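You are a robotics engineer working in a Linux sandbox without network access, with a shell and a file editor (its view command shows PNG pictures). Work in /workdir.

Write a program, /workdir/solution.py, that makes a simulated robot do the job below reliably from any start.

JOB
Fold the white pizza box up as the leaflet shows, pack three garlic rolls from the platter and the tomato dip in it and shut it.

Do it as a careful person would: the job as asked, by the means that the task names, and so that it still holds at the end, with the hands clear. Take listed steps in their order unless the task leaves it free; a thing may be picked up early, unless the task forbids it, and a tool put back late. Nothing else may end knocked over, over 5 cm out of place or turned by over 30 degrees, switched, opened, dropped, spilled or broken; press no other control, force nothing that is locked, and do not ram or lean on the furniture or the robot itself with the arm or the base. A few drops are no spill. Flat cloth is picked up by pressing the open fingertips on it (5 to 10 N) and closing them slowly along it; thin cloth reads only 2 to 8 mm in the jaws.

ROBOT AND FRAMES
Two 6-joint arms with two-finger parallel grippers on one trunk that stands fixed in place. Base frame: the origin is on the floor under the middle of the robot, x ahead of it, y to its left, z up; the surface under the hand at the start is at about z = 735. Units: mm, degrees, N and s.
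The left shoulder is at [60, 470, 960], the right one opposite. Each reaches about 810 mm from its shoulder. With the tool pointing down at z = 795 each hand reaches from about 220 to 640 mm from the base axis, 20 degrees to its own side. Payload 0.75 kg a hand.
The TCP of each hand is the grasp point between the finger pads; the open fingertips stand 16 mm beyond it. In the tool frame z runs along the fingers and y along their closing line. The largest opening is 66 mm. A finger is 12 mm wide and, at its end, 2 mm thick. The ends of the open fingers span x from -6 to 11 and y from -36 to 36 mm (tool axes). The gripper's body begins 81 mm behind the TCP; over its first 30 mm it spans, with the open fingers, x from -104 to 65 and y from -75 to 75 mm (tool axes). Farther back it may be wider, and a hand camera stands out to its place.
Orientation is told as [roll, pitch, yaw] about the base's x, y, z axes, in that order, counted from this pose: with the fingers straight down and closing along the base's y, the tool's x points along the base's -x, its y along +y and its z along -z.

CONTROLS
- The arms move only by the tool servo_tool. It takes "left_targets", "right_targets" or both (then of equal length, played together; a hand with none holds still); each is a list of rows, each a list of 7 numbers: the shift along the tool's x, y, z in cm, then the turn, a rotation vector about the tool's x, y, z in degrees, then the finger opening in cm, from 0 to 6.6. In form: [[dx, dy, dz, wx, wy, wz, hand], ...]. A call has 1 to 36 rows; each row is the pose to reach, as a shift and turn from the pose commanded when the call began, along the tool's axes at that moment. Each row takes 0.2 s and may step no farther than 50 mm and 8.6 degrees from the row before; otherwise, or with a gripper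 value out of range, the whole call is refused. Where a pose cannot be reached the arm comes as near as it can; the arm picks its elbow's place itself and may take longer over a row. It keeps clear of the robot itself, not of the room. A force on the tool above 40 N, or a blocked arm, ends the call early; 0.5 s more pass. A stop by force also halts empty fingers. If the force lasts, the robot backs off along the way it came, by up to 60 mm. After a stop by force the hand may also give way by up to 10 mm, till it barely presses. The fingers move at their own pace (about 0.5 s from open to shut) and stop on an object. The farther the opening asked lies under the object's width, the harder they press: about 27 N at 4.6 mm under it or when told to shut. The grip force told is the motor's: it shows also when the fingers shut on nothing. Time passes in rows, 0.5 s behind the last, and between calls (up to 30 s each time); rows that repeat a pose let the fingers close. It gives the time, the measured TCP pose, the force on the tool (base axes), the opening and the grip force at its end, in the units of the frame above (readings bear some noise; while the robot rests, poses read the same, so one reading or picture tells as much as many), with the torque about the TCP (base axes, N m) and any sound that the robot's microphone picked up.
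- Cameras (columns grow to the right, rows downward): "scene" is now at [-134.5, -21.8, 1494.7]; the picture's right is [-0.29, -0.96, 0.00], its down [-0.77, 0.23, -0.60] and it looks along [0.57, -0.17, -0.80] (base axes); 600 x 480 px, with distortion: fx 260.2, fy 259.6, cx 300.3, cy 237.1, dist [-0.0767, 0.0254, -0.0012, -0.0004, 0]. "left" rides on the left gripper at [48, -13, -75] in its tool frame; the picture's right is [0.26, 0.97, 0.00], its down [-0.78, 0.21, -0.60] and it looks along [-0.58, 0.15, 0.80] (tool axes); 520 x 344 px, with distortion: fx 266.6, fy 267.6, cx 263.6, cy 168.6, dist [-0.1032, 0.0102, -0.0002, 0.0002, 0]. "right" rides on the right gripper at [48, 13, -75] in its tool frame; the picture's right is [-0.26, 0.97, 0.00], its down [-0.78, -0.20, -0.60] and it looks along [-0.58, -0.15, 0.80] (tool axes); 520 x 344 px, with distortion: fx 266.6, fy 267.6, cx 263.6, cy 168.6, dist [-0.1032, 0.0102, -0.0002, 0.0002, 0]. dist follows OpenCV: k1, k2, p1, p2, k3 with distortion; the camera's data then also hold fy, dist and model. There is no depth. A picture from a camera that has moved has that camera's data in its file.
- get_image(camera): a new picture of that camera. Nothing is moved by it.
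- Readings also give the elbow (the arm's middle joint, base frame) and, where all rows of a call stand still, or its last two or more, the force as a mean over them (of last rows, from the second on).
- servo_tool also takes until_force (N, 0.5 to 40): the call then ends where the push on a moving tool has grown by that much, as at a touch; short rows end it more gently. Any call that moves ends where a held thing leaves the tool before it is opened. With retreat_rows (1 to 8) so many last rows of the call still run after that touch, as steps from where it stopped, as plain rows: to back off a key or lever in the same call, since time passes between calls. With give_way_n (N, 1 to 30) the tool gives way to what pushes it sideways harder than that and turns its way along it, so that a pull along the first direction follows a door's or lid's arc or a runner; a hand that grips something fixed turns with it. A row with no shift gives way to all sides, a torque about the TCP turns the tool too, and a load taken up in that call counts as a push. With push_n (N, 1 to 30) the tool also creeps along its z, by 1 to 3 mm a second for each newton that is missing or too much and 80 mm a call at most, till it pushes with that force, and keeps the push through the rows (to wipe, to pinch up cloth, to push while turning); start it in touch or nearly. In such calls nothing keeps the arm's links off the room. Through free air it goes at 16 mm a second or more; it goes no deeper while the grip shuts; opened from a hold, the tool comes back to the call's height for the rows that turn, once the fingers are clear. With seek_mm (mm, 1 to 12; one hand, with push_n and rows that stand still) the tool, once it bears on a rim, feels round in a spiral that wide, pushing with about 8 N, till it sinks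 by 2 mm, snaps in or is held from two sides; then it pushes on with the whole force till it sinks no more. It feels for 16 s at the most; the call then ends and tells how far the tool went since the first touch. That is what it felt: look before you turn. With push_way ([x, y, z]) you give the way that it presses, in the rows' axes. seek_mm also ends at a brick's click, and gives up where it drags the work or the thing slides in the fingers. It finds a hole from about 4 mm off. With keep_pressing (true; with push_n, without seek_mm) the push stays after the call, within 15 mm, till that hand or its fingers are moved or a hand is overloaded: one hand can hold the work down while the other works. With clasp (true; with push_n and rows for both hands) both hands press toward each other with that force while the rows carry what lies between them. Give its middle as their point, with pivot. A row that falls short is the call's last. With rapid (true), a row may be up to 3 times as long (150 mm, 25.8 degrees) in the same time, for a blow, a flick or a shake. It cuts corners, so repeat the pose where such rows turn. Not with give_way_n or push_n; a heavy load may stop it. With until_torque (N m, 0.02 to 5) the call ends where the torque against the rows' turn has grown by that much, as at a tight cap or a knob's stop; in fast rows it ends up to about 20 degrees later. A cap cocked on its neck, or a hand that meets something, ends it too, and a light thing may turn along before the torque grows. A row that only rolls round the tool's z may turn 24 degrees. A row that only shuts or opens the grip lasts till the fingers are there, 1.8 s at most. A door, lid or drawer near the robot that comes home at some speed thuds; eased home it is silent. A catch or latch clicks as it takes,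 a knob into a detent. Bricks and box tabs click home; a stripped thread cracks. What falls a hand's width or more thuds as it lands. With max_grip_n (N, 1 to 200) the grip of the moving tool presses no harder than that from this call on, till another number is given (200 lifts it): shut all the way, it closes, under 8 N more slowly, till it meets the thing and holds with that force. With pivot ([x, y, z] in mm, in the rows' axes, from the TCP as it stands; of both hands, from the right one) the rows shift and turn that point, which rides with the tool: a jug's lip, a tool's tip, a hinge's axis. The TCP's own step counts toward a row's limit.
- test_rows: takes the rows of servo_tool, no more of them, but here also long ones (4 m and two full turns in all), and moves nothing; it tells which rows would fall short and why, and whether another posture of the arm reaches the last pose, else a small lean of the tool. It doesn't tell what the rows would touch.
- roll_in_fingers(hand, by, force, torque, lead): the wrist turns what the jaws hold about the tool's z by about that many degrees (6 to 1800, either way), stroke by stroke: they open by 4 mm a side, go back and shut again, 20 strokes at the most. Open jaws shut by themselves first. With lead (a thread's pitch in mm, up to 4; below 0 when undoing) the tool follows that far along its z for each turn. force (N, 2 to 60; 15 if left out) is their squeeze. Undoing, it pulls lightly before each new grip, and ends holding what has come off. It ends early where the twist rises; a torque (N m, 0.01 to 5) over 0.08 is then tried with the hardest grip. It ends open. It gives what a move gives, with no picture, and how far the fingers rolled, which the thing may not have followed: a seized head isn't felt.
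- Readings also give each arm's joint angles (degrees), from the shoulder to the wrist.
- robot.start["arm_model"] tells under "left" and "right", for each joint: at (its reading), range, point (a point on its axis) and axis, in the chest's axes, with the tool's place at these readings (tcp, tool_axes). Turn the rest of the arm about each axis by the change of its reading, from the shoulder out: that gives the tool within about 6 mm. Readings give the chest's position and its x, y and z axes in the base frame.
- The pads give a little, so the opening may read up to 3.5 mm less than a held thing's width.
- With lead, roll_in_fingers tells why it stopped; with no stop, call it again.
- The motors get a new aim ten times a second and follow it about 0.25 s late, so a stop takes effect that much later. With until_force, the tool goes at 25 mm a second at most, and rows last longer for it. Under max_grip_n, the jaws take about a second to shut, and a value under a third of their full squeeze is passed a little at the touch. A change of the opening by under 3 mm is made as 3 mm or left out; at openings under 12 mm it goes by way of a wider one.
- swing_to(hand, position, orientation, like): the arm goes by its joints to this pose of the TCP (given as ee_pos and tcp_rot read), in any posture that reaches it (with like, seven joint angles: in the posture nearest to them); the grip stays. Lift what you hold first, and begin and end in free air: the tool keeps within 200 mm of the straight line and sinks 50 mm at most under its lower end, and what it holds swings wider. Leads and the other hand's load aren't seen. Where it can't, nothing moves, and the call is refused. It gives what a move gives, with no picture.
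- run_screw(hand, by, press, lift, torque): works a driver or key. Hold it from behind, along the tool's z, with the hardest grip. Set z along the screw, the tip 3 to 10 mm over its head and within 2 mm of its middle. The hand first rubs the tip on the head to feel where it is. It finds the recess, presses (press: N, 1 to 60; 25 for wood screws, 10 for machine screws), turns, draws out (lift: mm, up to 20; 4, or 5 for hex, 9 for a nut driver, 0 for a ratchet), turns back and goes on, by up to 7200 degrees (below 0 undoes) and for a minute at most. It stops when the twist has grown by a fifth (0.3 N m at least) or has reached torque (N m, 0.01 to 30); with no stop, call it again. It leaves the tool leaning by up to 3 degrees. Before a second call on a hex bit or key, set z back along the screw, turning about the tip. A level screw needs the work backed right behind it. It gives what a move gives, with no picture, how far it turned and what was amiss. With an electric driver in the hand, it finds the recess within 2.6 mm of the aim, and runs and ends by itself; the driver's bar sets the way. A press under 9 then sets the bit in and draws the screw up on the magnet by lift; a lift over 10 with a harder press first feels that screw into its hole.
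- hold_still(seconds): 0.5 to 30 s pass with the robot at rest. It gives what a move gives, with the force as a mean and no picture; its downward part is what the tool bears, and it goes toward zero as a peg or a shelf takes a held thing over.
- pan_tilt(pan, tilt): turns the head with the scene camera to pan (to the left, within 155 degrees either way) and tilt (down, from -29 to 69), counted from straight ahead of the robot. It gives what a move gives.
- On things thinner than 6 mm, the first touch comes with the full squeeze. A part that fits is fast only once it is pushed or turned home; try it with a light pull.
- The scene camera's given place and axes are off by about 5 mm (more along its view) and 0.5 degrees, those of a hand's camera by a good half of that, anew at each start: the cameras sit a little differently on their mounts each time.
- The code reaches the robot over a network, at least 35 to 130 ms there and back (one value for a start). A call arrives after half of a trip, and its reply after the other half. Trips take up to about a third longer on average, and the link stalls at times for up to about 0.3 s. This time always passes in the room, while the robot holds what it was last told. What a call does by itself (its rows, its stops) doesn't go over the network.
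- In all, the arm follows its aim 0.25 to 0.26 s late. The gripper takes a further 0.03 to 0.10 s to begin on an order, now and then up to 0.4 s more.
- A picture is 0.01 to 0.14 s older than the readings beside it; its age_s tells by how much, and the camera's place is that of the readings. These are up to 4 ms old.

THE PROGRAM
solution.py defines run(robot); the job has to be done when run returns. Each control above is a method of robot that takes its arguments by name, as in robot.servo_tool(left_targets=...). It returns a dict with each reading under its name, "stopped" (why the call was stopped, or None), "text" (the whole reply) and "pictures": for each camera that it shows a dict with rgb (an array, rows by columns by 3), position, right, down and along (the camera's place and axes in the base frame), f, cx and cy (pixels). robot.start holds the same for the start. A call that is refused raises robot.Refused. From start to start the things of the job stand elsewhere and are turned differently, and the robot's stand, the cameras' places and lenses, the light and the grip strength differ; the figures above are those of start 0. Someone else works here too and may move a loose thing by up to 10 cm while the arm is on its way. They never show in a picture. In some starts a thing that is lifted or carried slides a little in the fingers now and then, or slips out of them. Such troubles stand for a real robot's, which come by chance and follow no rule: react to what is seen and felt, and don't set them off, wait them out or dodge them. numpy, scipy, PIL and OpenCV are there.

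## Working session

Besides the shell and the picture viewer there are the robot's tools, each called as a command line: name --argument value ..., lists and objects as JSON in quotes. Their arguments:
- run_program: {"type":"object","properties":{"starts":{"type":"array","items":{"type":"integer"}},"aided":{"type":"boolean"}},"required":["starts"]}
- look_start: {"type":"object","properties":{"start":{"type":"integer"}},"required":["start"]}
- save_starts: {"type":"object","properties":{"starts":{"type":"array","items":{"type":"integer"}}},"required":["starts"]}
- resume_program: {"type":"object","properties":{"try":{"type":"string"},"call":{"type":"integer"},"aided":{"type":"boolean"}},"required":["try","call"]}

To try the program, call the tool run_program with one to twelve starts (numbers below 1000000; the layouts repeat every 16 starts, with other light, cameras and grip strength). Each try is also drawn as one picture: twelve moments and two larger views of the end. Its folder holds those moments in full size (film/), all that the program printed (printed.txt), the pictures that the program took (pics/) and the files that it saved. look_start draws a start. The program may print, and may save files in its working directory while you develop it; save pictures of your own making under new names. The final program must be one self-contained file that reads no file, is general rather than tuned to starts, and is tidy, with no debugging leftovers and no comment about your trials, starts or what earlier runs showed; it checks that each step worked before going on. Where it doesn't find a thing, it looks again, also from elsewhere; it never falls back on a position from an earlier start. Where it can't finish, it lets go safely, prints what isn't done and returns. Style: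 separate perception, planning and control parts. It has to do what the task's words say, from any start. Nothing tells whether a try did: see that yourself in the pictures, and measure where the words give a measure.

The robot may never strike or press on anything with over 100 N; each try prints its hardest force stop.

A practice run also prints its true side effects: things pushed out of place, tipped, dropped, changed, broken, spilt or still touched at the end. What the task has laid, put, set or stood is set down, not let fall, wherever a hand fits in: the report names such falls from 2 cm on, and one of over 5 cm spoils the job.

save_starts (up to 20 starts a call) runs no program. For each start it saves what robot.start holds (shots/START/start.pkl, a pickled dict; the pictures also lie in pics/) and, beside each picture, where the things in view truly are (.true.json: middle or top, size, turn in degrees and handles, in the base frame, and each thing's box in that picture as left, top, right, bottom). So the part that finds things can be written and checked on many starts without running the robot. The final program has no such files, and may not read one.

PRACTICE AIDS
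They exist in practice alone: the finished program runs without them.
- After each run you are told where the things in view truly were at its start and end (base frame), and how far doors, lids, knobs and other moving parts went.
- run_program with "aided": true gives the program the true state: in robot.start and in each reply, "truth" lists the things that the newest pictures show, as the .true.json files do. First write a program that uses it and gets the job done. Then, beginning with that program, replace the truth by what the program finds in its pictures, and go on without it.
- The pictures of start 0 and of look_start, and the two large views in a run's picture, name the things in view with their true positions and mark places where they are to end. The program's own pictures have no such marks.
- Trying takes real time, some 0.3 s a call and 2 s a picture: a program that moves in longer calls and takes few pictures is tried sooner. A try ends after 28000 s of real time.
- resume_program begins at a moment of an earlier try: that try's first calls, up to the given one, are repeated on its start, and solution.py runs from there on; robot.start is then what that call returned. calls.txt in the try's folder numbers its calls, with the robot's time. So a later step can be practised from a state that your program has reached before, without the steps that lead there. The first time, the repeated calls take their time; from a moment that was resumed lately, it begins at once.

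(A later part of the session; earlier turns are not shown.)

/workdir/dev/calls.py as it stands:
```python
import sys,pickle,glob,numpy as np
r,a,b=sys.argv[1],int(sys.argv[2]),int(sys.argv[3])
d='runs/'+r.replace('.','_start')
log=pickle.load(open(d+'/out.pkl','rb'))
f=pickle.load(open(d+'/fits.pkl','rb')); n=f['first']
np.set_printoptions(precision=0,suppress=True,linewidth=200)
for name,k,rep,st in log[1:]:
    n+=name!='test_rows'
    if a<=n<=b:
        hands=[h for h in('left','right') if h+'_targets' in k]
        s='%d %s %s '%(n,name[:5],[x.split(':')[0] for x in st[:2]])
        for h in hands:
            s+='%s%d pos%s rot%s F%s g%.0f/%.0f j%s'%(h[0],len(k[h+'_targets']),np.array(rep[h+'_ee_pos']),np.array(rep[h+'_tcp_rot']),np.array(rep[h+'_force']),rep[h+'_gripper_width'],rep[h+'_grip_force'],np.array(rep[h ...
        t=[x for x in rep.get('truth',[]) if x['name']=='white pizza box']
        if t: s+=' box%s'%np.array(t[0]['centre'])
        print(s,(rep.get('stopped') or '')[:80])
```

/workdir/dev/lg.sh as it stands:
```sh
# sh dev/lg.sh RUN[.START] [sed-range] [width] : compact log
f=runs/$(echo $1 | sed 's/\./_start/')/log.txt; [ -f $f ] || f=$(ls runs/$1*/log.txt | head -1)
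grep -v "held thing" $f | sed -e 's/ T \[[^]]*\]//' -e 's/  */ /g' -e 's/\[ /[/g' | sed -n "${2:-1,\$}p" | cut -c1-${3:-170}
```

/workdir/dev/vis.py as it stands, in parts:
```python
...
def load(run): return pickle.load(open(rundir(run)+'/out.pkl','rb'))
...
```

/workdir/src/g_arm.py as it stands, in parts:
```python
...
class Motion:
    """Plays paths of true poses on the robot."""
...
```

```bash
cd /workdir
sh dev/lg.sh 043.11 | sed -n '/^## 3/,$p' | grep -v -e fork -e ' ear ' -e square | cut -c1-150 | head -120
```

```text
## 3 fold the ears in n=125 t=214
127 221s hover inner fit 59 0.83 d(-5,-1,0) | (424,196,5) Sf=92 Eff=-42 Ebf=-42 Sn=94 Efn=-42 Ebn=-38
130 226s down tip [-5 136 3] F [4 -1 22] g 66/0 | (424,196,5) Sf=92 Eff=-42 Ebf=-42 Sn=94 Efn=-42 Ebn=-38
131 227s squeeze tip [-5 136 2] F [2 3 25] g 63/7 | (424,198,5) Sf=92 Eff=-42 Ebf=-42 Sn=94 Efn=-42 Ebn=-38
133 232s lean 12 p25 tip [-4 139 3] F [-2 4 26] g 52/12 | (423,199,5) I=13 Sf=92 Eff=-42 Ebf=-42 Sn=94 Efn=-42 Ebn=-38
134 234s lean 24 p25 tip [-4 139 3] F [-1 3 27] g 51/11 | (423,199,5) I=24 Sf=92 Eff=-42 Ebf=-42 Sn=94 Efn=-42 Ebn=-38
135 236s lean 36 p24 tip [-5 142 3] F [-3 5 28] g 48/10 | (423,199,5) I=38 Sf=92 Eff=-42 Ebf=-42 Sn=94 Efn=-42 Ebn=-38
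138 240s set fit 56 0.88 d(-4,-1,0) | (424,196,5) I=13 Sf=92 Eff=-42 Ebf=-42 Sn=94 Efn=-42 Ebn=-38
142 248s hold tip [-2 -270 6] F [1 -2 21] g 40/0 | (424,196,5) I=13 Sf~92 Eff=-42 Ebf~-42 Sn~94 Efn=-42 Ebn~-38
144 250s inspect fit 182 0.87 d(-4,-1,-0) | (424,196,5) I~13 Sf=92 Eff~-42 Ebf~-42 Sn=94 Efn=-42 Ebn=-38
155 279s inspect fit 171 0.93 d(-4,-2,-0) | (423,197,5) I~13 Sf=83 Eff~-42 Ebf=89 Sn=94 Efn=-42 Ebn=-38
165 307s inspect fit 180 0.93 d(-4,-1,0) | (423,196,5) I~13 Sf=84 Eff~-42 Ebf=89 Sn=92 Efn=-42 Ebn=89
175 335s inspect fit 160 0.92 d(-4,-2,0) | (426,197,4) I~13 Sf=84 Eff~-42 Ebf~89 Sn=92 Efn=91 Ebn=88
183 361s inspect fit 136 0.95 d(-4,-1,0) | (426,197,4) I~13 Sf~92 Eff=89 Ebf~89 Sn=92 Efn=88 Ebn=88
## 4 fold the front wall and lock the inner wall n=184 t=365
186 367s inspect fit 122 0.91 d(-4,-1,0) | (426,198,4) I=13 Sf~92 Eff=89 Sn=92 Efn=88
189 374s hold tip [3 -53 7] F [10 12 27] g 0/20 | (425,197,4 z6 t4) I=13 Sf=92 Eff=89 Sn=92 Efn=88
193 379s scoop fit 58 0.42 REJECTED d(-3,-0,0) | (425,197,4 z6 t4) I=13 Sf=92 Eff=89 Sn=92 Efn=88
194 380s scoop tip [-4 154 51] F [2 0 -3] g 66/0 | (425,197,4 z6 t4) F=2 I=14 Sf=92 Eff=89 Sn=92 Efn=88
195 382s scoop tip [-4 143 70] F [3 2 -4] g 66/0 | (425,197,4 z7 t4) F=9 T=4 I=20 Sf=92 Eff=89 Sn=92 Efn=88
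196 383s scoop tip [-3 132 83] F [2 3 -2] g 66/0 | (425,197,4 z7 t4) F=18 T=7 I=24 Sf=92 Eff=89 Sn=92 Efn=88
197 385s scoop tip [-2 116 94] F [0 4 -1] g 66/0 | (425,197,4 z7 t4) F=33 T=7 I=24 Sf=92 Eff=89 Sn=92 Efn=88
198 386s scoop tip [-1 95 104] F [-1 3 -2] g 66/0 | (425,196,4 z6 t4) F=52 T=7 I=23 Sf=92 Eff=89 Sn=92 Efn=89
199 388s scoop tip [0 71 108] F [-1 3 0] g 66/0 | (425,196,4 z6 t4) F=71 T=6 I=21 Sf=92 Eff=89 Sn=92 Efn=89
200 389s scoop tip [1 49 108] F [-2 2 0] g 66/0 | (425,196,4 z6 t4) F=87 T=5 I=20 Sf=92 Eff=90 Sn=92 Efn=90
201 390s scoop tip [3 43 98] F [-3 6 4] g 66/0 | (425,195,4 z3 t2) F=90 T=11 I=26 Sf=92 Eff=90 Sn=92 Efn=90
202 391s scoop tip [3 40 89] F [-3 7 7] g 66/0 | (426,194,3) F=90 T=21 I=32 Sf=92 Eff=90 Sn=92 Efn=90
203 392s scoop tip [3 33 79] F [-4 5 7] g 66/0 | (426,194,3) F=90 T=54 I=32 Sf=92 Eff=90 Sn=92 Efn=90
204 394s scoop tip [5 29 72] F [-6 3 13] g 65/0 | (426,194,3) F=90 T=67 I=36 Sf=92 Eff=90 Sn=92 Efn=90
205 394s scoop tip [6 26 65] F [-3 1 12] g 65/0 | (426,194,3) F=90 T=68 I=51 Sf=91 Eff=90 Sn=92 Efn=90
209 401s inspect fit 109 0.85 d(-4,-1,0) !T=44 !I=16 | (426,194,3) F=51 T=36 I=23 Sf=91 Eff~89 Sn=92 Efn=90
212 408s roll tip [-4 129 69] F [-3 0 2] g 57/0 | (426,194,3) F=51 T=36 I=23 Sf=91 Eff=89 Sn=92 Efn=90
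213 410s roll tip [-5 102 65] F [-3 1 3] g 57/0 | (426,194,3) F=65 T=42 I=26 Sf=91 Eff=89 Sn=92 Efn=90
214 411s roll tip [-4 84 58] F [-2 2 2] g 57/0 | (426,194,3) F=74 T=48 I=29 Sf=91 Eff=89 Sn=92 Efn=90
215 412s roll tip [-2 67 54] F [-2 0 -1] g 51/0 | (426,194,3) F=86 T=52 I=33 Sf=91 Eff=90 Sn=92 Efn=90
216 414s roll tip [0 61 49] F [-3 2 2] g 51/0 | (426,194,3) F=90 T=59 I=36 Sf=91 Eff=90 Sn=92 Efn=90
217 415s roll tip [1 59 43] F [-4 2 4] g 48/0 | (426,193,3) F=90 T=64 I=44 Sf=91 Eff=90 Sn=92 Efn=90
218 416s roll tip [1 59 37] F [-4 2 5] g 48/0 | (426,193,3) F=90 T=64 I=52 Sf=91 Eff=90 Sn=92 Efn=90
219 417s roll tip [2 62 28] F [0 0 5] g 40/3 | (426,193,3) F=90 T=67 I=64 Sf=91 Eff=90 Sn=92 Efn=90
220 418s roll tip [2 65 21] F [1 0 5] g 36/2 | (426,193,3) F=90 T=68 I=74 Sf=91 Eff=90 Sn=92 Efn=90
221 420s roll tip [3 67 15] F [1 -2 2] g 34/1 | (426,193,3) F=90 T=68 I=81 Sf=91 Eff=90 Sn=92 Efn=90
222 421s roll tip [2 68 13] F [-2 2 4] g 28/2 | (426,193,3) F=90 T=68 I=88 Sf=91 Eff=90 Sn=92 Efn=90
223 423s shut tip [1 70 12] F [-3 2 2] g 26/3 | (426,193,3) F=90 T=68 I=92 Sf=91 Eff=90 Sn=92 Efn=90
226 427s shut tip [-2 73 11] F [2 1 0] g 18/3 | (426,193,3) F=89 T=67 I=102 Sf=91 Eff=90 Sn=92 Efn=90
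229 432s shut tip [-3 77 11] F [0 0 0] g 13/0 | (426,192,3) F=90 T=66 I=110 Sf=91 Eff=90 Sn=92 Efn=90
230 433s shut tip [-3 78 11] F [0 -1 -2] g 8/25 | (426,192,3) F=90 T=65 I=115 Sf=91 Eff=90 Sn=92 Efn=90
231 434s shut tip [-3 78 11] F [1 -2 -2] g 8/26 | (426,192,3) F=90 T=65 I=115 Sf=91 Eff=90 Sn=92 Efn=90
232 436s sink tip [-3 78 11] F [-2 -1 15] g 8/26 | (426,192,3) F=90 T=65 I=115 Sf=91 Eff=90 Sn=92 Efn=90
233 438s shut tip [-3 70 9] F [-3 3 0] g 25/1 | (426,192,3) F=89 T=59 I=102 Sf=91 Eff=90 Sn=92 Efn=90
234 439s shut tip [-1 74 8] F [2 -3 -2] g 20/1 | (427,192,3) F=89 T=60 I=109 Sf=91 Eff=90 Sn=92 Efn=90
235 441s shut tip [-1 77 9] F [4 -2 -4] g 10/1 | (427,192,3) F=90 T=61 I=117 Sf=91 Eff=90 Sn=92 Efn=90
236 442s shut tip [-1 78 9] F [4 -3 1] g 8/22 | (427,192,3) F=90 T=62 I=118 Sf=91 Eff=90 Sn=92 Efn=90
237 443s shut tip [-1 78 9] F [4 -3 0] g 8/22 | (427,192,3) F=90 T=62 I=118 Sf=91 Eff=90 Sn=92 Efn=90
238 445s sink tip [-1 78 9] F [3 -3 0] g 8/22 | (427,192,3) F=90 T=62 I=118 Sf=91 Eff=90 Sn=92 Efn=90
239 447s shut tip [-3 70 16] F [-1 2 -2] g 26/2 | (427,192,3) F=89 T=55 I=103 Sf=91 Eff=90 Sn=92 Efn=90
240 448s shut tip [-2 73 16] F [1 -2 -2] g 20/1 | (427,192,2) F=89 T=57 I=109 Sf=91 Eff=90 Sn=92 Efn=90
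241 450s shut tip [-2 78 16] F [0 0 -3] g 9/9 | (427,192,2) F=90 T=60 I=119 Sf=91 Eff=90 Sn=92 Efn=90
242 451s shut tip [-2 78 16] F [2 -1 0] g 9/9 | (427,192,2) F=90 T=60 I=119 Sf=91 Eff=90 Sn=92 Efn=90
243 453s shut tip [-2 78 16] F [2 -2 0] g 9/9 | (427,192,2) F=90 T=60 I=119 Sf=91 Eff=90 Sn=92 Efn=90
244 454s sink tip [-2 78 12] F [0 -1 17] g 8/24 | (427,192,2) F=90 T=61 I=119 Sf=91 Eff=90 Sn=92 Efn=90
248 459s inspect fit 107 0.78 d(-4,2,1) !T=55 !I=45 | (427,192,2) F=52 T=39 I=71 Sf=91 Eff~89 Sn=92 Efn=88
251 470s roll tip [-6 106 53] F [-2 1 1] g 60/0 | (427,192,2) F=52 T=39 I=71 Sf=91 Eff=89 Sn=92 Efn=88
252 471s roll tip [-6 95 43] F [-3 1 2] g 60/0 | (427,192,2) F=55 T=40 I=74 Sf=91 Eff=89 Sn=92 Efn=89
253 472s roll tip [-6 85 39] F [-3 1 2] g 60/0 | (427,192,2) F=58 T=41 I=77 Sf=91 Eff=89 Sn=92 Efn=89
254 474s roll tip [-4 70 31] F [-3 4 1] g 48/13 | (427,192,2) F=72 T=25 I=90 Sf=91 Eff=89 Sn=92 Efn=89
255 476s roll tip [-4 69 26] F [-6 5 7] g 45/13 | (427,192,2) F=74 T=13 I=108 Sf=92 Eff=97 Sn=92 Efn=89
256 477s roll tip [-4 68 25] F [-9 7 17] g 44/23 | (427,192,2) F=76 T=5 I=115 Sf=92 Eff=98 Sn=92 Efn=89
257 478s roll tip [-3 67 24] F [-14 7 24] g 43/22 | (427,192,2) F=77 T=5 I=116 Sf=92 Eff=98 Sn=92 Efn=89
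258 479s roll tip [-1 67 18] F [-8 3 18] g 43/21 | (427,192,2) F=78 T=4 I=117 Sf=92 Eff=98 Sn=92 Efn=89
259 480s shut tip [-1 67 17] F [-6 2 11] g 42/25 | (427,192,2) F=79 T=4 I=116 Sf=92 Eff=98 Sn=92 Efn=89
260 482s shut tip [-1 67 17] F [0 -4 8] g 42/25 | (427,192,2) F=79 T=5 I=116 Sf=92 Eff=98 Sn=92 Efn=89
261 483s shut tip [-1 68 17] F [3 -5 3] g 42/25 | (427,192,2) F=79 T=5 I=116 Sf=92 Eff=97 Sn=92 Efn=89
262 484s shut tip [-1 68 16] F [3 -7 1] g 42/26 | (427,192,2) F=78 T=6 I=116 Sf=92 Eff=96 Sn=92 Efn=89
263 486s shut tip [-1 67 16] F [2 -9 1] g 42/25 | (427,193,2) F=78 T=6 I=116 Sf=92 Eff=96 Sn=92 Efn=89
264 488s sink tip [-1 67 14] F [0 -7 21] g 42/23 | (427,193,2) F=79 T=6 I=117 Sf=92 Eff=95 Sn=92 Efn=89
265 489s shut tip [-1 67 14] F [-5 1 12] g 41/23 | (427,193,2) F=80 T=6 I=117 Sf=92 Eff=95 Sn=92 Efn=89
266 490s shut tip [-1 66 13] F [0 -4 6] g 41/22 | (427,193,2) F=80 T=6 I=117 Sf=92 Eff=95 Sn=92 Efn=89
267 492s shut tip [0 66 13] F [1 -4 3] g 41/22 | (427,193,2) F=80 T=6 I=118 Sf=92 Eff=95 Sn=92 Efn=89
268 493s shut tip [0 67 13] F [3 -8 1] g 41/23 | (427,193,2) F=80 T=6 I=118 Sf=92 Eff=92 Sn=92 Efn=89
269 494s shut tip [0 67 13] F [4 -8 1] g 41/22 | (427,193,2) F=80 T=6 I=118 Sf=92 Eff=89 Sn=92 Efn=89
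270 496s sink tip [0 67 13] F [4 -9 5] g 41/22 | (427,193,2) F=80 T=6 I=118 Sf=92 Eff=89 Sn=92 Efn=89
271 497s shut tip [-2 66 17] F [-2 -1 0] g 41/22 | (427,193,2 z3 t1) F=79 T=6 I=117 Sf=92 Eff=89 Sn=92 Efn=89
272 499s shut tip [-2 66 15] F [4 -6 0] g 41/22 | (427,194,2) F=80 T=6 I=118 Sf=92 Eff=89 Sn=92 Efn=89
273 500s shut tip [-1 66 14] F [4 -8 0] g 41/22 | (426,194,2) F=80 T=6 I=118 Sf=92 Eff=89 Sn=92 Efn=89
274 501s shut tip [-2 67 13] F [5 -9 0] g 41/22 | (426,194,2) F=80 T=6 I=118 Sf=92 Eff=89 Sn=92 Efn=89
275 503s shut tip [-2 67 13] F [5 -10 0] g 41/21 | (426,194,2) F=80 T=6 I=118 Sf=92 Eff=89 Sn=92 Efn=89
276 505s sink tip [-1 66 11] F [2 -9 14] g 40/25 | (425,194,2) F=81 T=6 I=119 Sf=92 Eff=89 Sn=92 Efn=89
 STOP 278 ['<genexpr>:1176', 'insist:1176'] row 3 (right hand): the force on the tool passed its limit at 40 N (t
282 512s inspect fit 92 0.90 d(-3,1,1) !T=51 !I=42 | (422,198,2) F=52 T=18 I=71 Sf=92 Eff~89 Sn=92 Efn=89
285 521s roll tip [-3 112 59] F [-3 1 1] g 57/0 | (422,198,2) F=52 T=18 I=71 Sf=92 Eff=89 Sn=92 Efn=89
286 522s roll tip [-4 94 50] F [-2 0 2] g 57/0 | (422,198,2) F=58 T=27 I=76 Sf=92 Eff=89 Sn=92 Efn=89
287 523s roll tip [-4 84 46] F [-3 2 2] g 57/0 | (422,198,2) F=63 T=29 I=79 Sf=92 Eff=89 Sn=92 Efn=89
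288 525s roll tip [-2 68 39] F [-4 4 0] g 50/9 | (422,198,2) F=73 T=16 I=88 Sf=92 Eff=89 Sn=92 Efn=89
289 526s roll tip [-1 69 34] F [-5 6 3] g 48/10 | (422,197,2) F=74 T=12 I=99 Sf=92 Eff=89 Sn=92 Efn=89
290 528s roll tip [-1 68 26] F [-7 4 1] g 45/11 | (422,197,2) F=76 T=11 I=109 Sf=92 Eff=89 Sn=92 Efn=89
291 528s roll tip [0 68 24] F [-9 7 12] g 44/23 | (422,197,2) F=76 T=5 I=116 Sf=92 Eff=90 Sn=92 Efn=89
292 529s roll tip [0 68 23] F [-9 3 20] g 43/22 | (422,197,2) F=77 T=5 I=117 Sf=92 Eff=90 Sn=92 Efn=89
293 530s roll tip [2 68 19] F [-9 4 17] g 43/22 | (422,197,2) F=78 T=4 I=118 Sf=92 Eff=90 Sn=92 Efn=89
294 531s shut tip [2 68 18] F [-7 3 9] g 42/26 | (422,197,2) F=78 T=5 I=118 Sf=92 Eff=90 Sn=92 Efn=89
295 533s shut tip [2 68 17] F [-3 -4 6] g 42/24 | (422,197,2) F=79 T=6 I=117 Sf=92 Eff=90 Sn=92 Efn=89
296 534s shut tip [2 68 17] F [-1 -6 0] g 42/24 | (422,197,2) F=79 T=6 I=117 Sf=92 Eff=89 Sn=92 Efn=89
297 536s shut tip [2 68 17] F [1 -6 1] g 42/25 | (422,197,2) F=79 T=6 I=117 Sf=92 Eff=89 Sn=92 Efn=89
298 537s shut tip [2 68 17] F [3 -8 1] g 42/25 | (422,197,2) F=79 T=6 I=117 Sf=92 Eff=89 Sn=92 Efn=89
299 538s sink tip [2 67 16] F [1 -9 17] g 42/24 | (422,197,2) F=79 T=6 I=118 Sf=92 Eff=89 Sn=92 Efn=89
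300 540s shut tip [2 67 15] F [-5 1 8] g 41/23 | (422,197,2) F=80 T=6 I=118 Sf=92 Eff=89 Sn=92 Efn=89
301 541s shut tip [2 67 15] F [-1 -4 5] g 41/22 | (422,197,2) F=80 T=6 I=119 Sf=92 Eff=89 Sn=92 Efn=89
302 543s shut tip [2 67 14] F [2 -6 2] g 41/21 | (422,197,2) F=80 T=6 I=119 Sf=92 Eff=89 Sn=92 Efn=89
303 544s shut tip [2 67 14] F [3 -8 0] g 41/21 | (422,197,2) F=80 T=6 I=119 Sf=92 Eff=89 Sn=92 Efn=89
304 546s shut tip [2 67 14] F [3 -9 1] g 41/22 | (422,197,2) F=80 T=6 I=119 Sf=92 Eff=89 Sn=92 Efn=89
305 547s sink tip [2 67 14] F [3 -9 4] g 41/22 | (422,197,2) F=80 T=6 I=119 Sf=92 Eff=89 Sn=92 Efn=89
306 548s shut tip [2 65 17] F [-1 -2 0] g 41/22 | (421,198,2 z2 t1) F=80 T=6 I=118 Sf=92 Eff=89 Sn=92 Efn=89
307 550s shut tip [2 66 17] F [1 -5 0] g 41/22 | (421,198,2 z2 t1) F=80 T=6 I=118 Sf=92 Eff=89 Sn=92 Efn=89
308 551s shut tip [2 66 16] F [2 -7 -1] g 41/21 | (421,198,2) F=80 T=6 I=118 Sf=92 Eff=89 Sn=92 Efn=89
309 552s shut tip [2 66 15] F [4 -10 0] g 41/21 | (421,198,2) F=80 T=6 I=118 Sf=92 Eff=89 Sn=92 Efn=89
310 554s shut tip [1 66 15] F [3 -10 0] g 41/22 | (421,198,2) F=80 T=6 I=118 Sf=92 Eff=89 Sn=92 Efn=89
311 556s sink tip [2 66 12] F [0 -9 14] g 40/24 | (421,198,2) F=82 T=5 I=121 Sf=92 Eff=89 Sn=92 Efn=89
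315 561s inspect fit 114 0.95 d(-3,1,1) !T=51 !I=42 | (415,202,2) F=52 T=17 I=72 Sf=92 Eff~89 Sn=92 Efn=88
319 572s FAILED fold the front wall and lock the inner wall: the tabs of the inner wall did not click in tip [-47 103 204] F [0 0 -2] g 66/0 | (419,20
```

```bash
cd /workdir; for s in 3 7 20 8 13; do echo == $s; sh dev/lg.sh 043.$s | sed -n '/^## 4/,/^## 5/p' | sed -e 's/ Sf.*//' | awk '/scoop/{n++; if(n<7) next} /roll/{m++; if(m%2==1 && m<9) next} {print}' | cut -c1-120 | head -34; done
```

```text
== 3
## 4 fold the front wall and lock the inner wall n=207 t=420
209 422s inspect fit 118 0.89 d(-2,2,0) | (385,186,10) I=9
212 428s hold tip [1 -48 5] F [11 11 24] g 0/23 | (383,186,10) I=9
222 443s scoop tip [2 72 108] F [-1 2 -2] g 66/0 | (383,184,10) F=75 T=7 I=18
223 444s scoop tip [3 51 105] F [-2 2 2] g 66/0 | (383,184,10) F=89 T=6 I=17
224 446s scoop tip [4 42 99] F [-3 5 4] g 66/0 | (383,184,10) F=90 T=14 I=25
225 447s scoop tip [3 33 90] F [-3 4 6] g 66/0 | (383,184,10) F=90 T=37 I=28
226 448s scoop tip [4 28 79] F [-3 3 5] g 66/0 | (383,184,10) F=90 T=61 I=27
227 449s scoop tip [4 27 65] F [-2 3 5] g 66/0 | (383,184,10) F=90 T=91 I=25
228 450s scoop tip [5 25 59] F [-3 2 6] g 65/0 | (383,184,10) F=90 T=98 I=27
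232 456s inspect fit 122 0.81 d(-2,2,0) | (382,184,10) F=50 T=49 I=12
236 466s roll tip [0 105 64] F [-2 1 2] g 59/0 | (382,184,10) F=61 T=58 I=12
238 469s roll tip [1 71 54] F [-2 2 1] g 50/0 | (382,184,10) F=81 T=73 I=16
240 471s roll tip [3 64 39] F [-2 2 3] g 50/0 | (382,184,10) F=90 T=92 I=20
242 474s roll tip [4 64 26] F [-1 -1 5] g 43/0 | (382,184,9) F=90 T=98 I=32
243 475s roll tip [4 66 19] F [0 -1 5] g 38/1 | (382,184,9) F=90 T=98 I=44
244 477s roll tip [4 69 14] F [1 -2 3] g 34/1 | (382,184,9) F=90 T=98 I=52
245 478s roll tip [3 70 10] F [-2 1 3] g 30/1 | (382,184,9) F=90 T=98 I=59
248 482s shut tip [4 72 11] F [3 0 0] g 25/4 | (382,183,10) F=89 T=95 I=66
251 485s shut tip [4 75 14] F [1 3 8] g 18/4 | (382,183,10) F=89 T=79 I=88
254 489s shut tip [4 79 14] F [0 5 4] g 10/3 | (382,183,10) F=90 T=70 I=109
255 490s shut tip [3 79 14] F [2 0 1] g 8/26 | (382,183,10) F=90 T=71 I=110
256 492s shut tip [3 79 14] F [3 -2 0] g 8/25 | (382,183,10) F=90 T=70 I=110
257 494s sink tip [3 79 14] F [-2 0 21] g 8/26 | (382,183,10) F=90 T=72 I=108
258 495s shut tip [-1 71 10] F [-2 2 0] g 26/0 | (382,183,10) F=90 T=76 I=103
259 496s shut tip [0 74 9] F [2 -3 -2] g 20/0 | (382,183,10) F=90 T=77 I=102
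260 498s shut tip [1 79 9] F [1 -1 -4] g 11/1 | (382,183,10) F=90 T=78 I=102
261 499s shut tip [1 79 9] F [2 -3 0] g 8/33 | (382,183,10) F=90 T=78 I=102
262 501s shut tip [1 80 9] F [3 -4 0] g 8/33 | (382,183,10) F=90 T=78 I=102
263 502s sink tip [1 79 9] F [4 -2 5] g 8/33 | (382,183,10) F=90 T=78 I=102
264 504s shut tip [0 71 17] F [-1 1 -1] g 26/0 | (382,183,10) F=90 T=78 I=101
265 505s shut tip [1 74 16] F [2 -1 -2] g 20/0 | (382,183,10) F=90 T=79 I=100
266 506s shut tip [2 79 16] F [1 -1 0] g 11/0 | (382,183,10) F=90 T=79 I=100
 SOUND 267 heard: click, click
== 7
## 4 fold the front wall and lock the inner wall n=230 t=443
232 444s inspect fit 106 0.80 d(-5,-0,0) | (396,181,11) I=12
235 452s hold tip [-2 -48 4] F [9 9 26] g 0/20 | (395,181,11) I=12
245 466s scoop tip [4 72 108] F [0 1 -3] g 66/0 | (395,180,11) F=71 T=7 I=22
246 468s scoop tip [5 51 105] F [-2 3 1] g 66/0 | (395,180,11) F=86 T=6 I=21
247 469s scoop tip [6 41 99] F [-3 3 5] g 66/0 | (395,180,11) F=90 T=11 I=27
248 470s scoop tip [5 33 91] F [-2 3 8] g 66/0 | (395,180,11) F=90 T=28 I=34
249 471s scoop tip [5 27 80] F [-1 2 6] g 65/0 | (395,180,11) F=90 T=52 I=34
250 472s scoop tip [5 27 65] F [-2 1 5] g 66/0 | (395,180,11) F=90 T=86 I=31
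251 474s scoop tip [7 27 58] F [-3 0 6] g 65/0 | (394,180,11) F=89 T=97 I=31
255 480s inspect fit 91 0.80 d(-3,-1,0) | (394,180,11) F=50 T=49 I=16
259 493s roll tip [-1 100 64] F [-2 1 2] g 57/0 | (394,180,11) F=61 T=57 I=16
261 496s roll tip [0 68 55] F [-2 3 2] g 51/0 | (394,180,10) F=79 T=69 I=20
263 498s roll tip [2 60 42] F [-3 -1 2] g 48/0 | (394,180,10) F=88 T=84 I=23
265 500s roll tip [3 62 28] F [1 -1 4] g 43/0 | (394,180,10) F=90 T=97 I=29
266 501s roll tip [3 65 22] F [0 -1 5] g 37/1 | (394,180,10) F=90 T=98 I=40
267 502s roll tip [4 67 16] F [0 -3 3] g 33/1 | (394,180,10) F=90 T=98 I=50
268 504s roll tip [4 68 13] F [-2 1 4] g 29/2 | (394,180,10) F=90 T=98 I=55
269 505s shut tip [4 70 14] F [-3 1 1] g 26/7 | (394,180,10) F=90 T=98 I=60
270 507s shut tip [4 72 13] F [1 -4 -1] g 23/15 | (394,180,10) F=89 T=93 I=69
271 508s shut tip [4 74 14] F [2 -2 -2] g 17/17 | (394,180,10) F=89 T=78 I=90
272 510s shut tip [4 79 14] F [0 -3 -4] g 8/25 | (394,179,10) F=90 T=71 I=109
273 512s shut tip [4 79 14] F [2 -3 -3] g 8/25 | (394,179,10) F=90 T=71 I=109
274 513s sink tip [4 79 14] F [-2 1 21] g 8/24 | (394,179,10) F=90 T=76 I=105
275 515s shut tip [5 72 11] F [-1 2 0] g 26/0 | (394,179,10) F=90 T=78 I=102
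276 516s shut tip [3 75 8] F [1 -2 -2] g 19/0 | (394,179,10) F=90 T=78 I=101
 SOUND 277 heard: click, click
277 518s shut tip [4 79 8] F [0 -3 -2] g 10/1 | (394,179,10) F=90 T=80 I=100
278 520s shut tip [3 79 8] F [2 -3 -1] g 8/26 | (394,179,10) F=90 T=80 I=100
279 521s shut tip [3 79 9] F [2 -3 0] g 8/26 | (394,179,10) F=90 T=80 I=100
## 5 crease the wings and the flap n=283 t=530
== 20
## 4 fold the front wall and lock the inner wall n=162 t=346
164 347s inspect fit 126 0.90 d(-6,3,0) | (404,175,5) I=9
167 354s hold tip [-2 -45 4] F [8 7 27] g 0/26 | (403,175,4) I=9
177 368s scoop tip [-2 73 108] F [0 1 -1] g 66/0 | (403,175,4) F=75 T=7 I=18
178 370s scoop tip [0 51 109] F [-2 3 0] g 66/0 | (403,175,4) F=88 T=6 I=18
179 371s scoop tip [0 41 100] F [-3 4 6] g 66/0 | (403,175,4) F=90 T=14 I=27
180 372s scoop tip [0 34 91] F [-2 2 5] g 66/0 | (403,174,4) F=90 T=34 I=29
181 373s scoop tip [0 29 81] F [-2 1 6] g 66/0 | (403,174,4) F=90 T=54 I=29
182 374s scoop tip [1 27 67] F [-2 1 5] g 66/0 | (403,174,4) F=90 T=75 I=36
183 375s scoop tip [1 28 58] F [-3 1 5] g 66/0 | (403,174,4) F=90 T=92 I=33
187 382s inspect fit 125 0.80 d(-7,4,1) | (403,174,4) F=50 T=45 I=16
192 392s roll tip [-8 105 64] F [-2 2 1] g 57/0 | (403,174,4) F=64 T=54 I=17
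194 394s roll tip [-5 73 53] F [-2 0 -1] g 50/1 | (403,174,4) F=81 T=68 I=22
196 397s roll tip [-3 65 39] F [-2 1 2] g 50/0 | (403,174,4) F=90 T=85 I=26
198 400s roll tip [-2 67 25] F [0 -1 5] g 43/0 | (403,174,4) F=89 T=97 I=34
199 401s roll tip [-1 69 19] F [0 -2 4] g 37/1 | (403,174,4) F=89 T=98 I=44
200 402s roll tip [-2 71 14] F [0 -1 3] g 32/1 | (403,174,4) F=89 T=97 I=53
201 403s roll tip [-1 72 11] F [-3 1 4] g 29/1 | (403,174,4) F=89 T=97 I=58
202 404s shut tip [-1 74 11] F [-3 0 0] g 25/3 | (403,174,4) F=89 T=97 I=62
203 406s shut tip [-1 76 11] F [0 -4 -1] g 21/12 | (403,174,4) F=89 T=86 I=78
206 410s shut tip [-1 81 11] F [4 2 0] g 9/3 | (402,173,4) F=90 T=80 I=101
207 411s shut tip [-2 81 12] F [2 0 -2] g 8/33 | (402,173,4) F=90 T=79 I=101
208 413s shut tip [-2 81 12] F [1 -2 -7] g 8/33 | (402,173,4) F=90 T=79 I=101
209 414s sink tip [-2 81 11] F [1 -2 14] g 8/33 | (402,173,4) F=90 T=79 I=101
210 416s shut tip [-2 73 11] F [-2 3 1] g 26/0 | (402,173,4) F=90 T=80 I=99
 SOUND 211 heard: click, click
211 417s shut tip [-3 78 8] F [2 -2 -2] g 19/0 | (402,172,4) F=90 T=80 I=99
212 419s shut tip [-3 81 10] F [3 -1 -2] g 10/2 | (402,172,4) F=90 T=81 I=98
213 420s shut tip [-3 81 10] F [2 -4 0] g 8/27 | (402,172,4) F=90 T=82 I=99
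214 422s shut tip [-3 82 9] F [3 -4 -1] g 8/27 | (402,172,4) F=90 T=82 I=99
## 5 crease the wings and the flap n=218 t=431
== 8
## 4 fold the front wall and lock the inner wall n=200 t=402
202 404s inspect fit 110 0.85 d(1,-4,0) | (401,187,6) I=10
205 411s hold tip [3 -52 3] F [7 6 27] g 0/24 | (399,187,6) I=10
215 425s scoop tip [4 65 110] F [-1 1 -2] g 66/0 | (399,186,6) F=76 T=7 I=19
216 427s scoop tip [7 42 110] F [-2 2 2] g 66/0 | (399,186,6) F=90 T=7 I=18
217 428s scoop tip [8 34 102] F [-3 3 6] g 66/0 | (399,186,6) F=90 T=15 I=29
218 429s scoop tip [8 25 92] F [-1 2 6] g 66/0 | (399,186,6) F=90 T=35 I=31
219 430s scoop tip [8 21 82] F [0 0 6] g 65/0 | (399,186,6) F=90 T=55 I=31
220 431s scoop tip [9 21 67] F [-1 1 4] g 66/0 | (398,186,6) F=88 T=85 I=28
221 432s scoop tip [9 21 58] F [-3 1 5] g 66/0 | (398,186,6) F=89 T=97 I=29
225 439s inspect fit 114 0.69 d(2,-4,-0) | (398,186,6) F=49 T=48 I=14
229 452s roll tip [4 97 65] F [-2 1 1] g 57/0 | (398,186,6) F=65 T=56 I=14
231 455s roll tip [4 61 52] F [-1 2 0] g 50/0 | (398,186,6) F=86 T=69 I=18
233 458s roll tip [7 55 39] F [-3 5 4] g 50/1 | (398,186,6) F=90 T=88 I=22
235 460s roll tip [8 59 24] F [0 2 5] g 42/2 | (398,186,6) F=90 T=98 I=33
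236 462s roll tip [8 62 19] F [0 3 6] g 36/2 | (398,186,5) F=90 T=98 I=43
237 463s roll tip [8 64 13] F [-1 1 6] g 33/3 | (398,186,5) F=90 T=98 I=51
238 464s roll tip [8 65 11] F [-2 5 7] g 30/3 | (398,186,5) F=90 T=98 I=56
239 466s shut tip [8 67 11] F [-3 5 5] g 27/4 | (398,185,5) F=90 T=98 I=60
240 468s shut tip [8 69 11] F [1 2 2] g 24/17 | (398,185,5) F=89 T=92 I=69
241 469s shut tip [8 73 12] F [2 1 0] g 16/27 | (398,185,5) F=90 T=72 I=99
242 471s shut tip [8 76 12] F [1 1 2] g 8/19 | (398,185,5) F=90 T=70 I=110
243 472s shut tip [8 76 12] F [2 2 0] g 8/19 | (398,185,5) F=90 T=70 I=110
 SOUND 244 heard: click, click
244 474s sink tip [8 76 10] F [-3 6 24] g 8/19 | (398,185,5) F=90 T=80 I=100
## 5 crease the wings and the flap n=248 t=483
== 13
## 4 fold the front wall and lock the inner wall n=184 t=383
186 385s inspect fit 117 0.84 d(-5,-0,0) | (403,183,9) I=12
189 392s hold tip [0 -49 5] F [10 12 25] g 0/15 | (402,183,9) I=12
200 407s scoop tip [2 69 108] F [-1 2 -1] g 66/0 | (402,182,9) F=74 T=7 I=22
201 408s scoop tip [4 48 106] F [-3 2 1] g 66/0 | (402,182,9) F=87 T=6 I=22
202 410s scoop tip [4 37 99] F [-3 4 4] g 66/0 | (402,182,9) F=90 T=13 I=31
203 411s scoop tip [4 29 91] F [-2 2 6] g 65/0 | (402,182,9) F=90 T=30 I=35
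204 412s scoop tip [4 24 79] F [-1 2 6] g 65/0 | (402,182,9) F=90 T=53 I=35
205 413s scoop tip [4 24 64] F [-2 1 5] g 65/0 | (402,182,9) F=90 T=82 I=34
206 414s scoop tip [5 24 57] F [-3 2 7] g 65/0 | (402,182,9) F=90 T=97 I=31
210 421s inspect fit 127 0.74 d(-4,-0,-0) | (401,182,9) F=50 T=48 I=17
214 433s roll tip [-1 102 65] F [-1 2 2] g 58/0 | (401,182,9) F=60 T=56 I=17
216 435s roll tip [0 68 54] F [-3 2 2] g 50/0 | (401,182,9) F=80 T=68 I=21
218 438s roll tip [1 59 40] F [-3 3 2] g 50/0 | (401,182,9) F=90 T=84 I=24
220 440s roll tip [2 61 25] F [0 0 5] g 41/0 | (401,182,9) F=90 T=98 I=32
223 444s roll tip [1 63 19] F [3 -1 0] g 38/2 | (400,182,10) F=90 T=98 I=42
224 445s roll tip [2 66 16] F [-1 -1 4] g 35/1 | (399,181,10) F=90 T=98 I=49
225 446s roll tip [3 67 15] F [-3 3 4] g 30/1 | (399,181,10) F=90 T=98 I=53
226 447s shut tip [2 69 14] F [-3 2 2] g 25/4 | (400,180,9) F=90 T=98 I=59
227 449s shut tip [2 71 15] F [3 -3 2] g 23/12 | (401,179,9) F=89 T=96 I=65
228 450s shut tip [2 71 15] F [2 -3 0] g 22/19 | (400,180,9) F=89 T=93 I=68
229 452s shut tip [2 72 15] F [1 -3 0] g 21/17 | (399,181,9) F=89 T=90 I=73
230 453s shut tip [2 71 15] F [1 -3 -1] g 21/17 | (399,182,9) F=89 T=90 I=73
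231 455s sink tip [2 72 14] F [-2 1 22] g 21/21 | (399,182,9) F=89 T=89 I=74
232 456s shut tip [0 69 8] F [-2 4 0] g 27/3 | (399,186,8 z2 t1) F=89 T=91 I=69
233 458s shut tip [0 71 8] F [2 -3 -2] g 21/9 | (399,182,8 z2 t1) F=89 T=83 I=83
234 459s shut tip [0 75 10] F [1 -1 -3] g 13/10 | (400,182,8 z3 t2) F=90 T=70 I=105
235 461s shut tip [0 77 9] F [2 -2 -3] g 8/18 | (399,182,8 z3 t1) F=90 T=71 I=109
236 462s shut tip [0 77 9] F [2 -3 -4] g 8/19 | (399,182,8 z3 t1) F=90 T=71 I=109
237 463s sink tip [-1 77 7] F [1 0 -1] g 8/18 | (396,185,8 z2 t1) F=90 T=73 I=108
238 465s shut tip [2 68 16] F [0 2 -2] g 26/0 | (397,180,8) F=90 T=70 I=109
239 466s shut tip [4 76 15] F [2 -2 -2] g 20/0 | (398,176,9) F=90 T=70 I=109
240 468s shut tip [3 77 16] F [2 -2 0] g 10/2 | (398,178,9) F=90 T=70 I=109
241 470s shut tip [2 77 16] F [2 -3 -1] g 8/17 | (398,179,8) F=90 T=71 I=109
```

```bash
cd /workdir; cat > tmp/d2.py <<'E'
import sys,pickle,glob,numpy as np
for d in sorted(glob.glob('runs/04[23]_start*')):
    log=pickle.load(open(d+'/out.pkl','rb')); st={}; out=[]; prev=None
    for name,k,rep,stack in log[1:]:
        for t in rep.get('truth',[]):
            if 'now' in t: st[t['name'][16:]]=t['now']
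        w=stack[0].split(':')[0]
        if w=='scoop_front': out.append('%s/%s T%s'%(st['right side'],st['left side'],st['wall top']))
    if out: print(d,out[2],'|',' | '.join(out[9:15]))
E
python3 tmp/d2.py; sh dev/lg.sh 043.11 | sed -n '/^## 3/,/^## 4/p' | cut -c1-170 | tail -22
```

```text
runs/042_start1 86.8/88.5 T4.6 | 86.7/88.5 T17.8 | 86.7/88.5 T39.3 | 86.9/88.5 T59.6 | 89.2/89.2 T91.2 | 90.2/90.2 T97.5
runs/042_start10 86.7/89.8 T4.0 | 86.6/89.8 T13.6 | 86.6/89.8 T30.9 | 86.8/89.8 T52.2 | 88.1/89.8 T77.5 | 89.9/89.8 T94.4
runs/042_start6 91.9/88.9 T3.7 | 91.8/88.9 T10.8 | 91.8/88.9 T26.3 | 91.8/88.9 T50.6 | 91.4/88.9 T83.3 | 91.4/90.0 T96.7
runs/043_start11 92.0/91.9 T0.3 | 92.0/91.9 T10.6 | 92.0/91.9 T21.0 | 92.0/91.9 T53.6 | 91.9/91.8 T67.4 | 91.8/91.4 T68.5
runs/043_start13 91.8/86.2 T3.9 | 91.5/86.2 T12.8 | 91.5/86.2 T30.0 | 91.5/86.4 T52.9 | 91.4/88.4 T82.4 | 91.4/90.4 T97.1
runs/043_start20 91.8/86.8 T3.8 | 91.8/86.8 T14.3 | 91.8/86.8 T33.6 | 91.8/87.4 T54.1 | 91.4/88.3 T74.7 | 91.4/89.5 T91.9
runs/043_start3 91.6/88.3 T3.9 | 91.5/88.3 T14.0 | 91.5/88.3 T36.8 | 91.5/88.3 T61.0 | 91.4/89.3 T91.0 | 91.4/90.0 T98.2
runs/043_start7 91.5/90.1 T3.2 | 91.4/90.1 T11.0 | 91.4/90.1 T27.6 | 91.4/90.1 T51.6 | 91.4/90.1 T85.9 | 91.4/90.1 T97.2
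runs/043_start8 91.3/89.8 T3.9 | 91.2/89.8 T15.1 | 91.2/89.8 T34.7 | 91.2/89.8 T55.4 | 91.2/89.8 T84.7 | 91.2/90.0 T97.2
134 234s lean 24 p25 tip [-4 139 3] F [-1 3 27] g 51/11 | (423,199,5) I=24 Sf=92 Eff=-42 Ebf=-42 Sn=94 Efn=-42 Ebn=-38
135 236s lean 36 p24 tip [-5 142 3] F [-3 5 28] g 48/10 | (423,199,5) I=38 Sf=92 Eff=-42 Ebf=-42 Sn=94 Efn=-42 Ebn=-38
138 240s set fit 56 0.88 d(-4,-1,0) | (424,196,5) I=13 Sf=92 Eff=-42 Ebf=-42 Sn=94 Efn=-42 Ebn=-38
142 248s hold tip [-2 -270 6] F [1 -2 21] g 40/0 | (424,196,5) I=13 Sf~92 Eff=-42 Ebf~-42 Sn~94 Efn=-42 Ebn~-38
144 250s inspect fit 182 0.87 d(-4,-1,-0) | (424,196,5) I~13 Sf=92 Eff~-42 Ebf~-42 Sn=94 Efn=-42 Ebn=-38
147 258s fork tip [111 -113 29] F [-4 2 1] g 4/1 | (424,196,5) I~13 Sf=92 Eff=-42 Ebf=-46 Sn=94 Efn~-42 Ebn=-38
149 268s ear tip [66 -35 33] F [-4 2 3] g 5/5 | (424,196,5) I~13 Sf=83 Eff=-42 Ebf=162 Sn=94 Efn~-42 Ebn~-38
152 275s square tip [37 -81 42] F [0 2 8] g 2/26 | (423,197,5) I~13 Sf=83 Eff=-42 Ebf=89 Sn=94 Efn~-42 Ebn=-38
155 279s inspect fit 171 0.93 d(-4,-2,-0) | (423,197,5) I~13 Sf=83 Eff~-42 Ebf=89 Sn=94 Efn=-42 Ebn=-38
158 289s fork tip [-120 -112 27] F [-1 0 0] g 5/0 | (423,197,5) I~13 Sf=84 Eff~-42 Ebf=89 Sn=87 Efn=-42 Ebn=-45
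159 297s ear tip [-76 -34 35] F [3 -3 1] g 4/26 | (423,196,5) I~13 Sf=84 Eff~-42 Ebf=89 Sn=83 Efn=-42 Ebn=162
162 303s square tip [-37 -81 37] F [-8 8 9] g 2/26 | (423,196,5 z3 t2) I~13 Sf=84 Eff~-42 Ebf=89 Sn=92 Efn=-42 Ebn=89
165 307s inspect fit 180 0.93 d(-4,-1,0) | (423,196,5) I~13 Sf=84 Eff~-42 Ebf=89 Sn=92 Efn=-42 Ebn=89
168 317s fork tip [-122 112 28] F [0 1 1] g 4/0 | (423,196,5) I=13 Sf~84 Eff~-42 Ebf~89 Sn=90 Efn=-46 Ebn~89
169 325s ear tip [-75 34 35] F [2 -1 -2] g 5/6 | (423,196,5) I=13 Sf~84 Eff~-42 Ebf~89 Sn=83 Efn=160 Ebn=88
172 332s square tip [-37 76 34] F [-5 5 8] g 2/26 | (426,197,4) I=13 Sf~84 Eff=-42 Ebf~89 Sn=92 Efn=91 Ebn~88
175 335s inspect fit 160 0.92 d(-4,-2,0) | (426,197,4) I~13 Sf=84 Eff~-42 Ebf~89 Sn=92 Efn=91 Ebn=88
178 345s fork tip [109 113 28] F [3 -1 -2] g 4/0 | (426,197,4) I=13 Sf=84 Eff=-40 Ebf~89 Sn~92 Efn=88 Ebn~88
179 353s ear tip [67 32 34] F [-7 4 2] g 4/26 | (424,197,5) I~13 Sf=82 Eff=162 Ebf=89 Sn~92 Efn=88 Ebn~88
180 357s square tip [27 77 31] F [-1 2 8] g 2/23 | (426,197,4) I=13 Sf=92 Eff=91 Ebf~89 Sn~92 Efn=88 Ebn~88
183 361s inspect fit 136 0.95 d(-4,-1,0) | (426,197,4) I~13 Sf~92 Eff=89 Ebf~89 Sn=92 Efn=88 Ebn=88
## 4 fold the front wall and lock the inner wall n=184 t=365
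```

```bash
cd /workdir; cat > tmp/d2.py <<'E'
import sys,pickle,glob,numpy as np
for d in sorted(glob.glob('runs/04[23]_start*')):
    log=pickle.load(open(d+'/out.pkl','rb')); st={}; out={'right side':[],'left side':[]}; prev=None
    for name,k,rep,stack in log[1:]:
        for t in rep.get('truth',[]):
            if 'now' in t: st[t['name'][16:]]=t['now']
        w=[s.split(':')[0] for s in stack]
        if 'scoop_front' in w: break
        if 'press_over' in w or 'turn_ear' in w:
            for s in out:
                v=st[s]
                if (not out[s] or abs(out[s][-1][0]-v)>.25 or v>158) and v>70: out[s].append((v,rep.get('time',0)))
    for s in out: print(d[5:],s[:1],' '.join('%.1f'%v+('@%.1f'%t if v>158 else '') for v,t in out[s]))
E
python3 tmp/d2.py
```

```text
042_start1 r 137.6 148.3 155.3 86.1 82.7 80.3 83.9 91.0 86.5 85.9 83.6 88.6 88.2 92.0 87.0
042_start1 l 134.4 144.6 153.8 161.4@239.8 161.4@242.4 91.9 88.8 83.9 86.9 84.4 84.9 78.4 84.9 88.4
042_start10 r 138.1 148.2 154.3 86.0 82.9 91.6 86.4 85.6 84.4 83.7 92.0 86.9
042_start10 l 137.6 145.9 160.5@230.7 161.2@233.2 90.6 88.5 83.3 87.3 82.1 82.9 80.9 85.0 89.4 89.8
042_start4 r 
042_start4 l 
042_start6 r 135.3 148.6 160.6@280.2 161.4@281.2 161.6@283.8 92.8 91.3 80.6 81.3 89.5 88.8 81.8 84.3 82.8 92.0
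042_start6 l 136.7 145.5 157.4 161.5@259.2 161.7@261.9 92.4 91.2 83.7 85.6 85.9 81.6 84.7 88.8
043_start11 r 139.1 149.4 159.9@197.8 160.7@198.8 160.8@201.3 159.2@204.5 93.8 86.8 83.3 86.8 92.0 90.3 82.6 85.0 92.0
043_start11 l 136.9 145.8 160.3@181.3 161.6@182.3 161.7@184.9 92.4 91.7 82.9 87.1 83.0 83.8 81.9 91.9
043_start13 r 139.1 149.2 161.0@209.8 161.7@210.8 161.8@213.5 157.2 93.0 92.0 81.3 85.4 92.0 82.6 86.5 92.0
043_start13 l 138.4 147.8 161.0@193.2 161.8@194.3 161.9@196.9 93.0 92.6 83.4 88.5 92.0 87.6 81.4 85.0 86.1
043_start2 r 
043_start2 l 
043_start20 r 139.1 149.3 161.0@174.2 161.6@175.2 161.9@176.3 162.0@178.9 94.2 92.7 83.2 85.2 92.0 90.7 80.6 85.0 92.0
043_start20 l 137.3 146.2 160.5@157.4 161.8@158.5 161.8@161.1 92.8 91.9 83.7 82.2 92.0 89.7 82.1 84.9 86.7
043_start3 r 140.7 150.9 161.4@223.4 161.9@224.4 162.1@227.1 93.5 90.7 81.7 82.0 92.0 91.6 90.3 89.3 80.3 84.4 92.0
043_start3 l 137.8 146.6 160.8@206.4 161.5@207.4 161.8@210.1 92.9 90.7 82.9 86.4 85.2 77.4 84.3 88.1
043_start5 r 
043_start5 l 
043_start7 r 139.5 149.5 160.9@254.1 161.6@255.1 162.0@256.1 162.1@258.7 156.9 94.1 92.3 82.1 83.5 92.0 91.7 91.0 81.4 84.5 92.0
043_start7 l 137.7 146.2 160.6@237.2 161.8@238.2 161.8@240.9 92.8 91.1 86.9 84.0 89.2 83.3 84.1 78.3 84.4 89.9
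043_start8 r 137.5 147.6 159.9@227.9 160.6@228.9 160.7@231.5 92.3 90.0 81.5 82.0 84.6 85.1 84.1 86.9 86.4 92.0
043_start8 l 138.5 147.6 160.9@211.2 161.8@212.2 161.9@214.8 93.0 92.2 81.0 85.3 79.0 79.6 83.7 84.1 81.6 87.2 89.7
```

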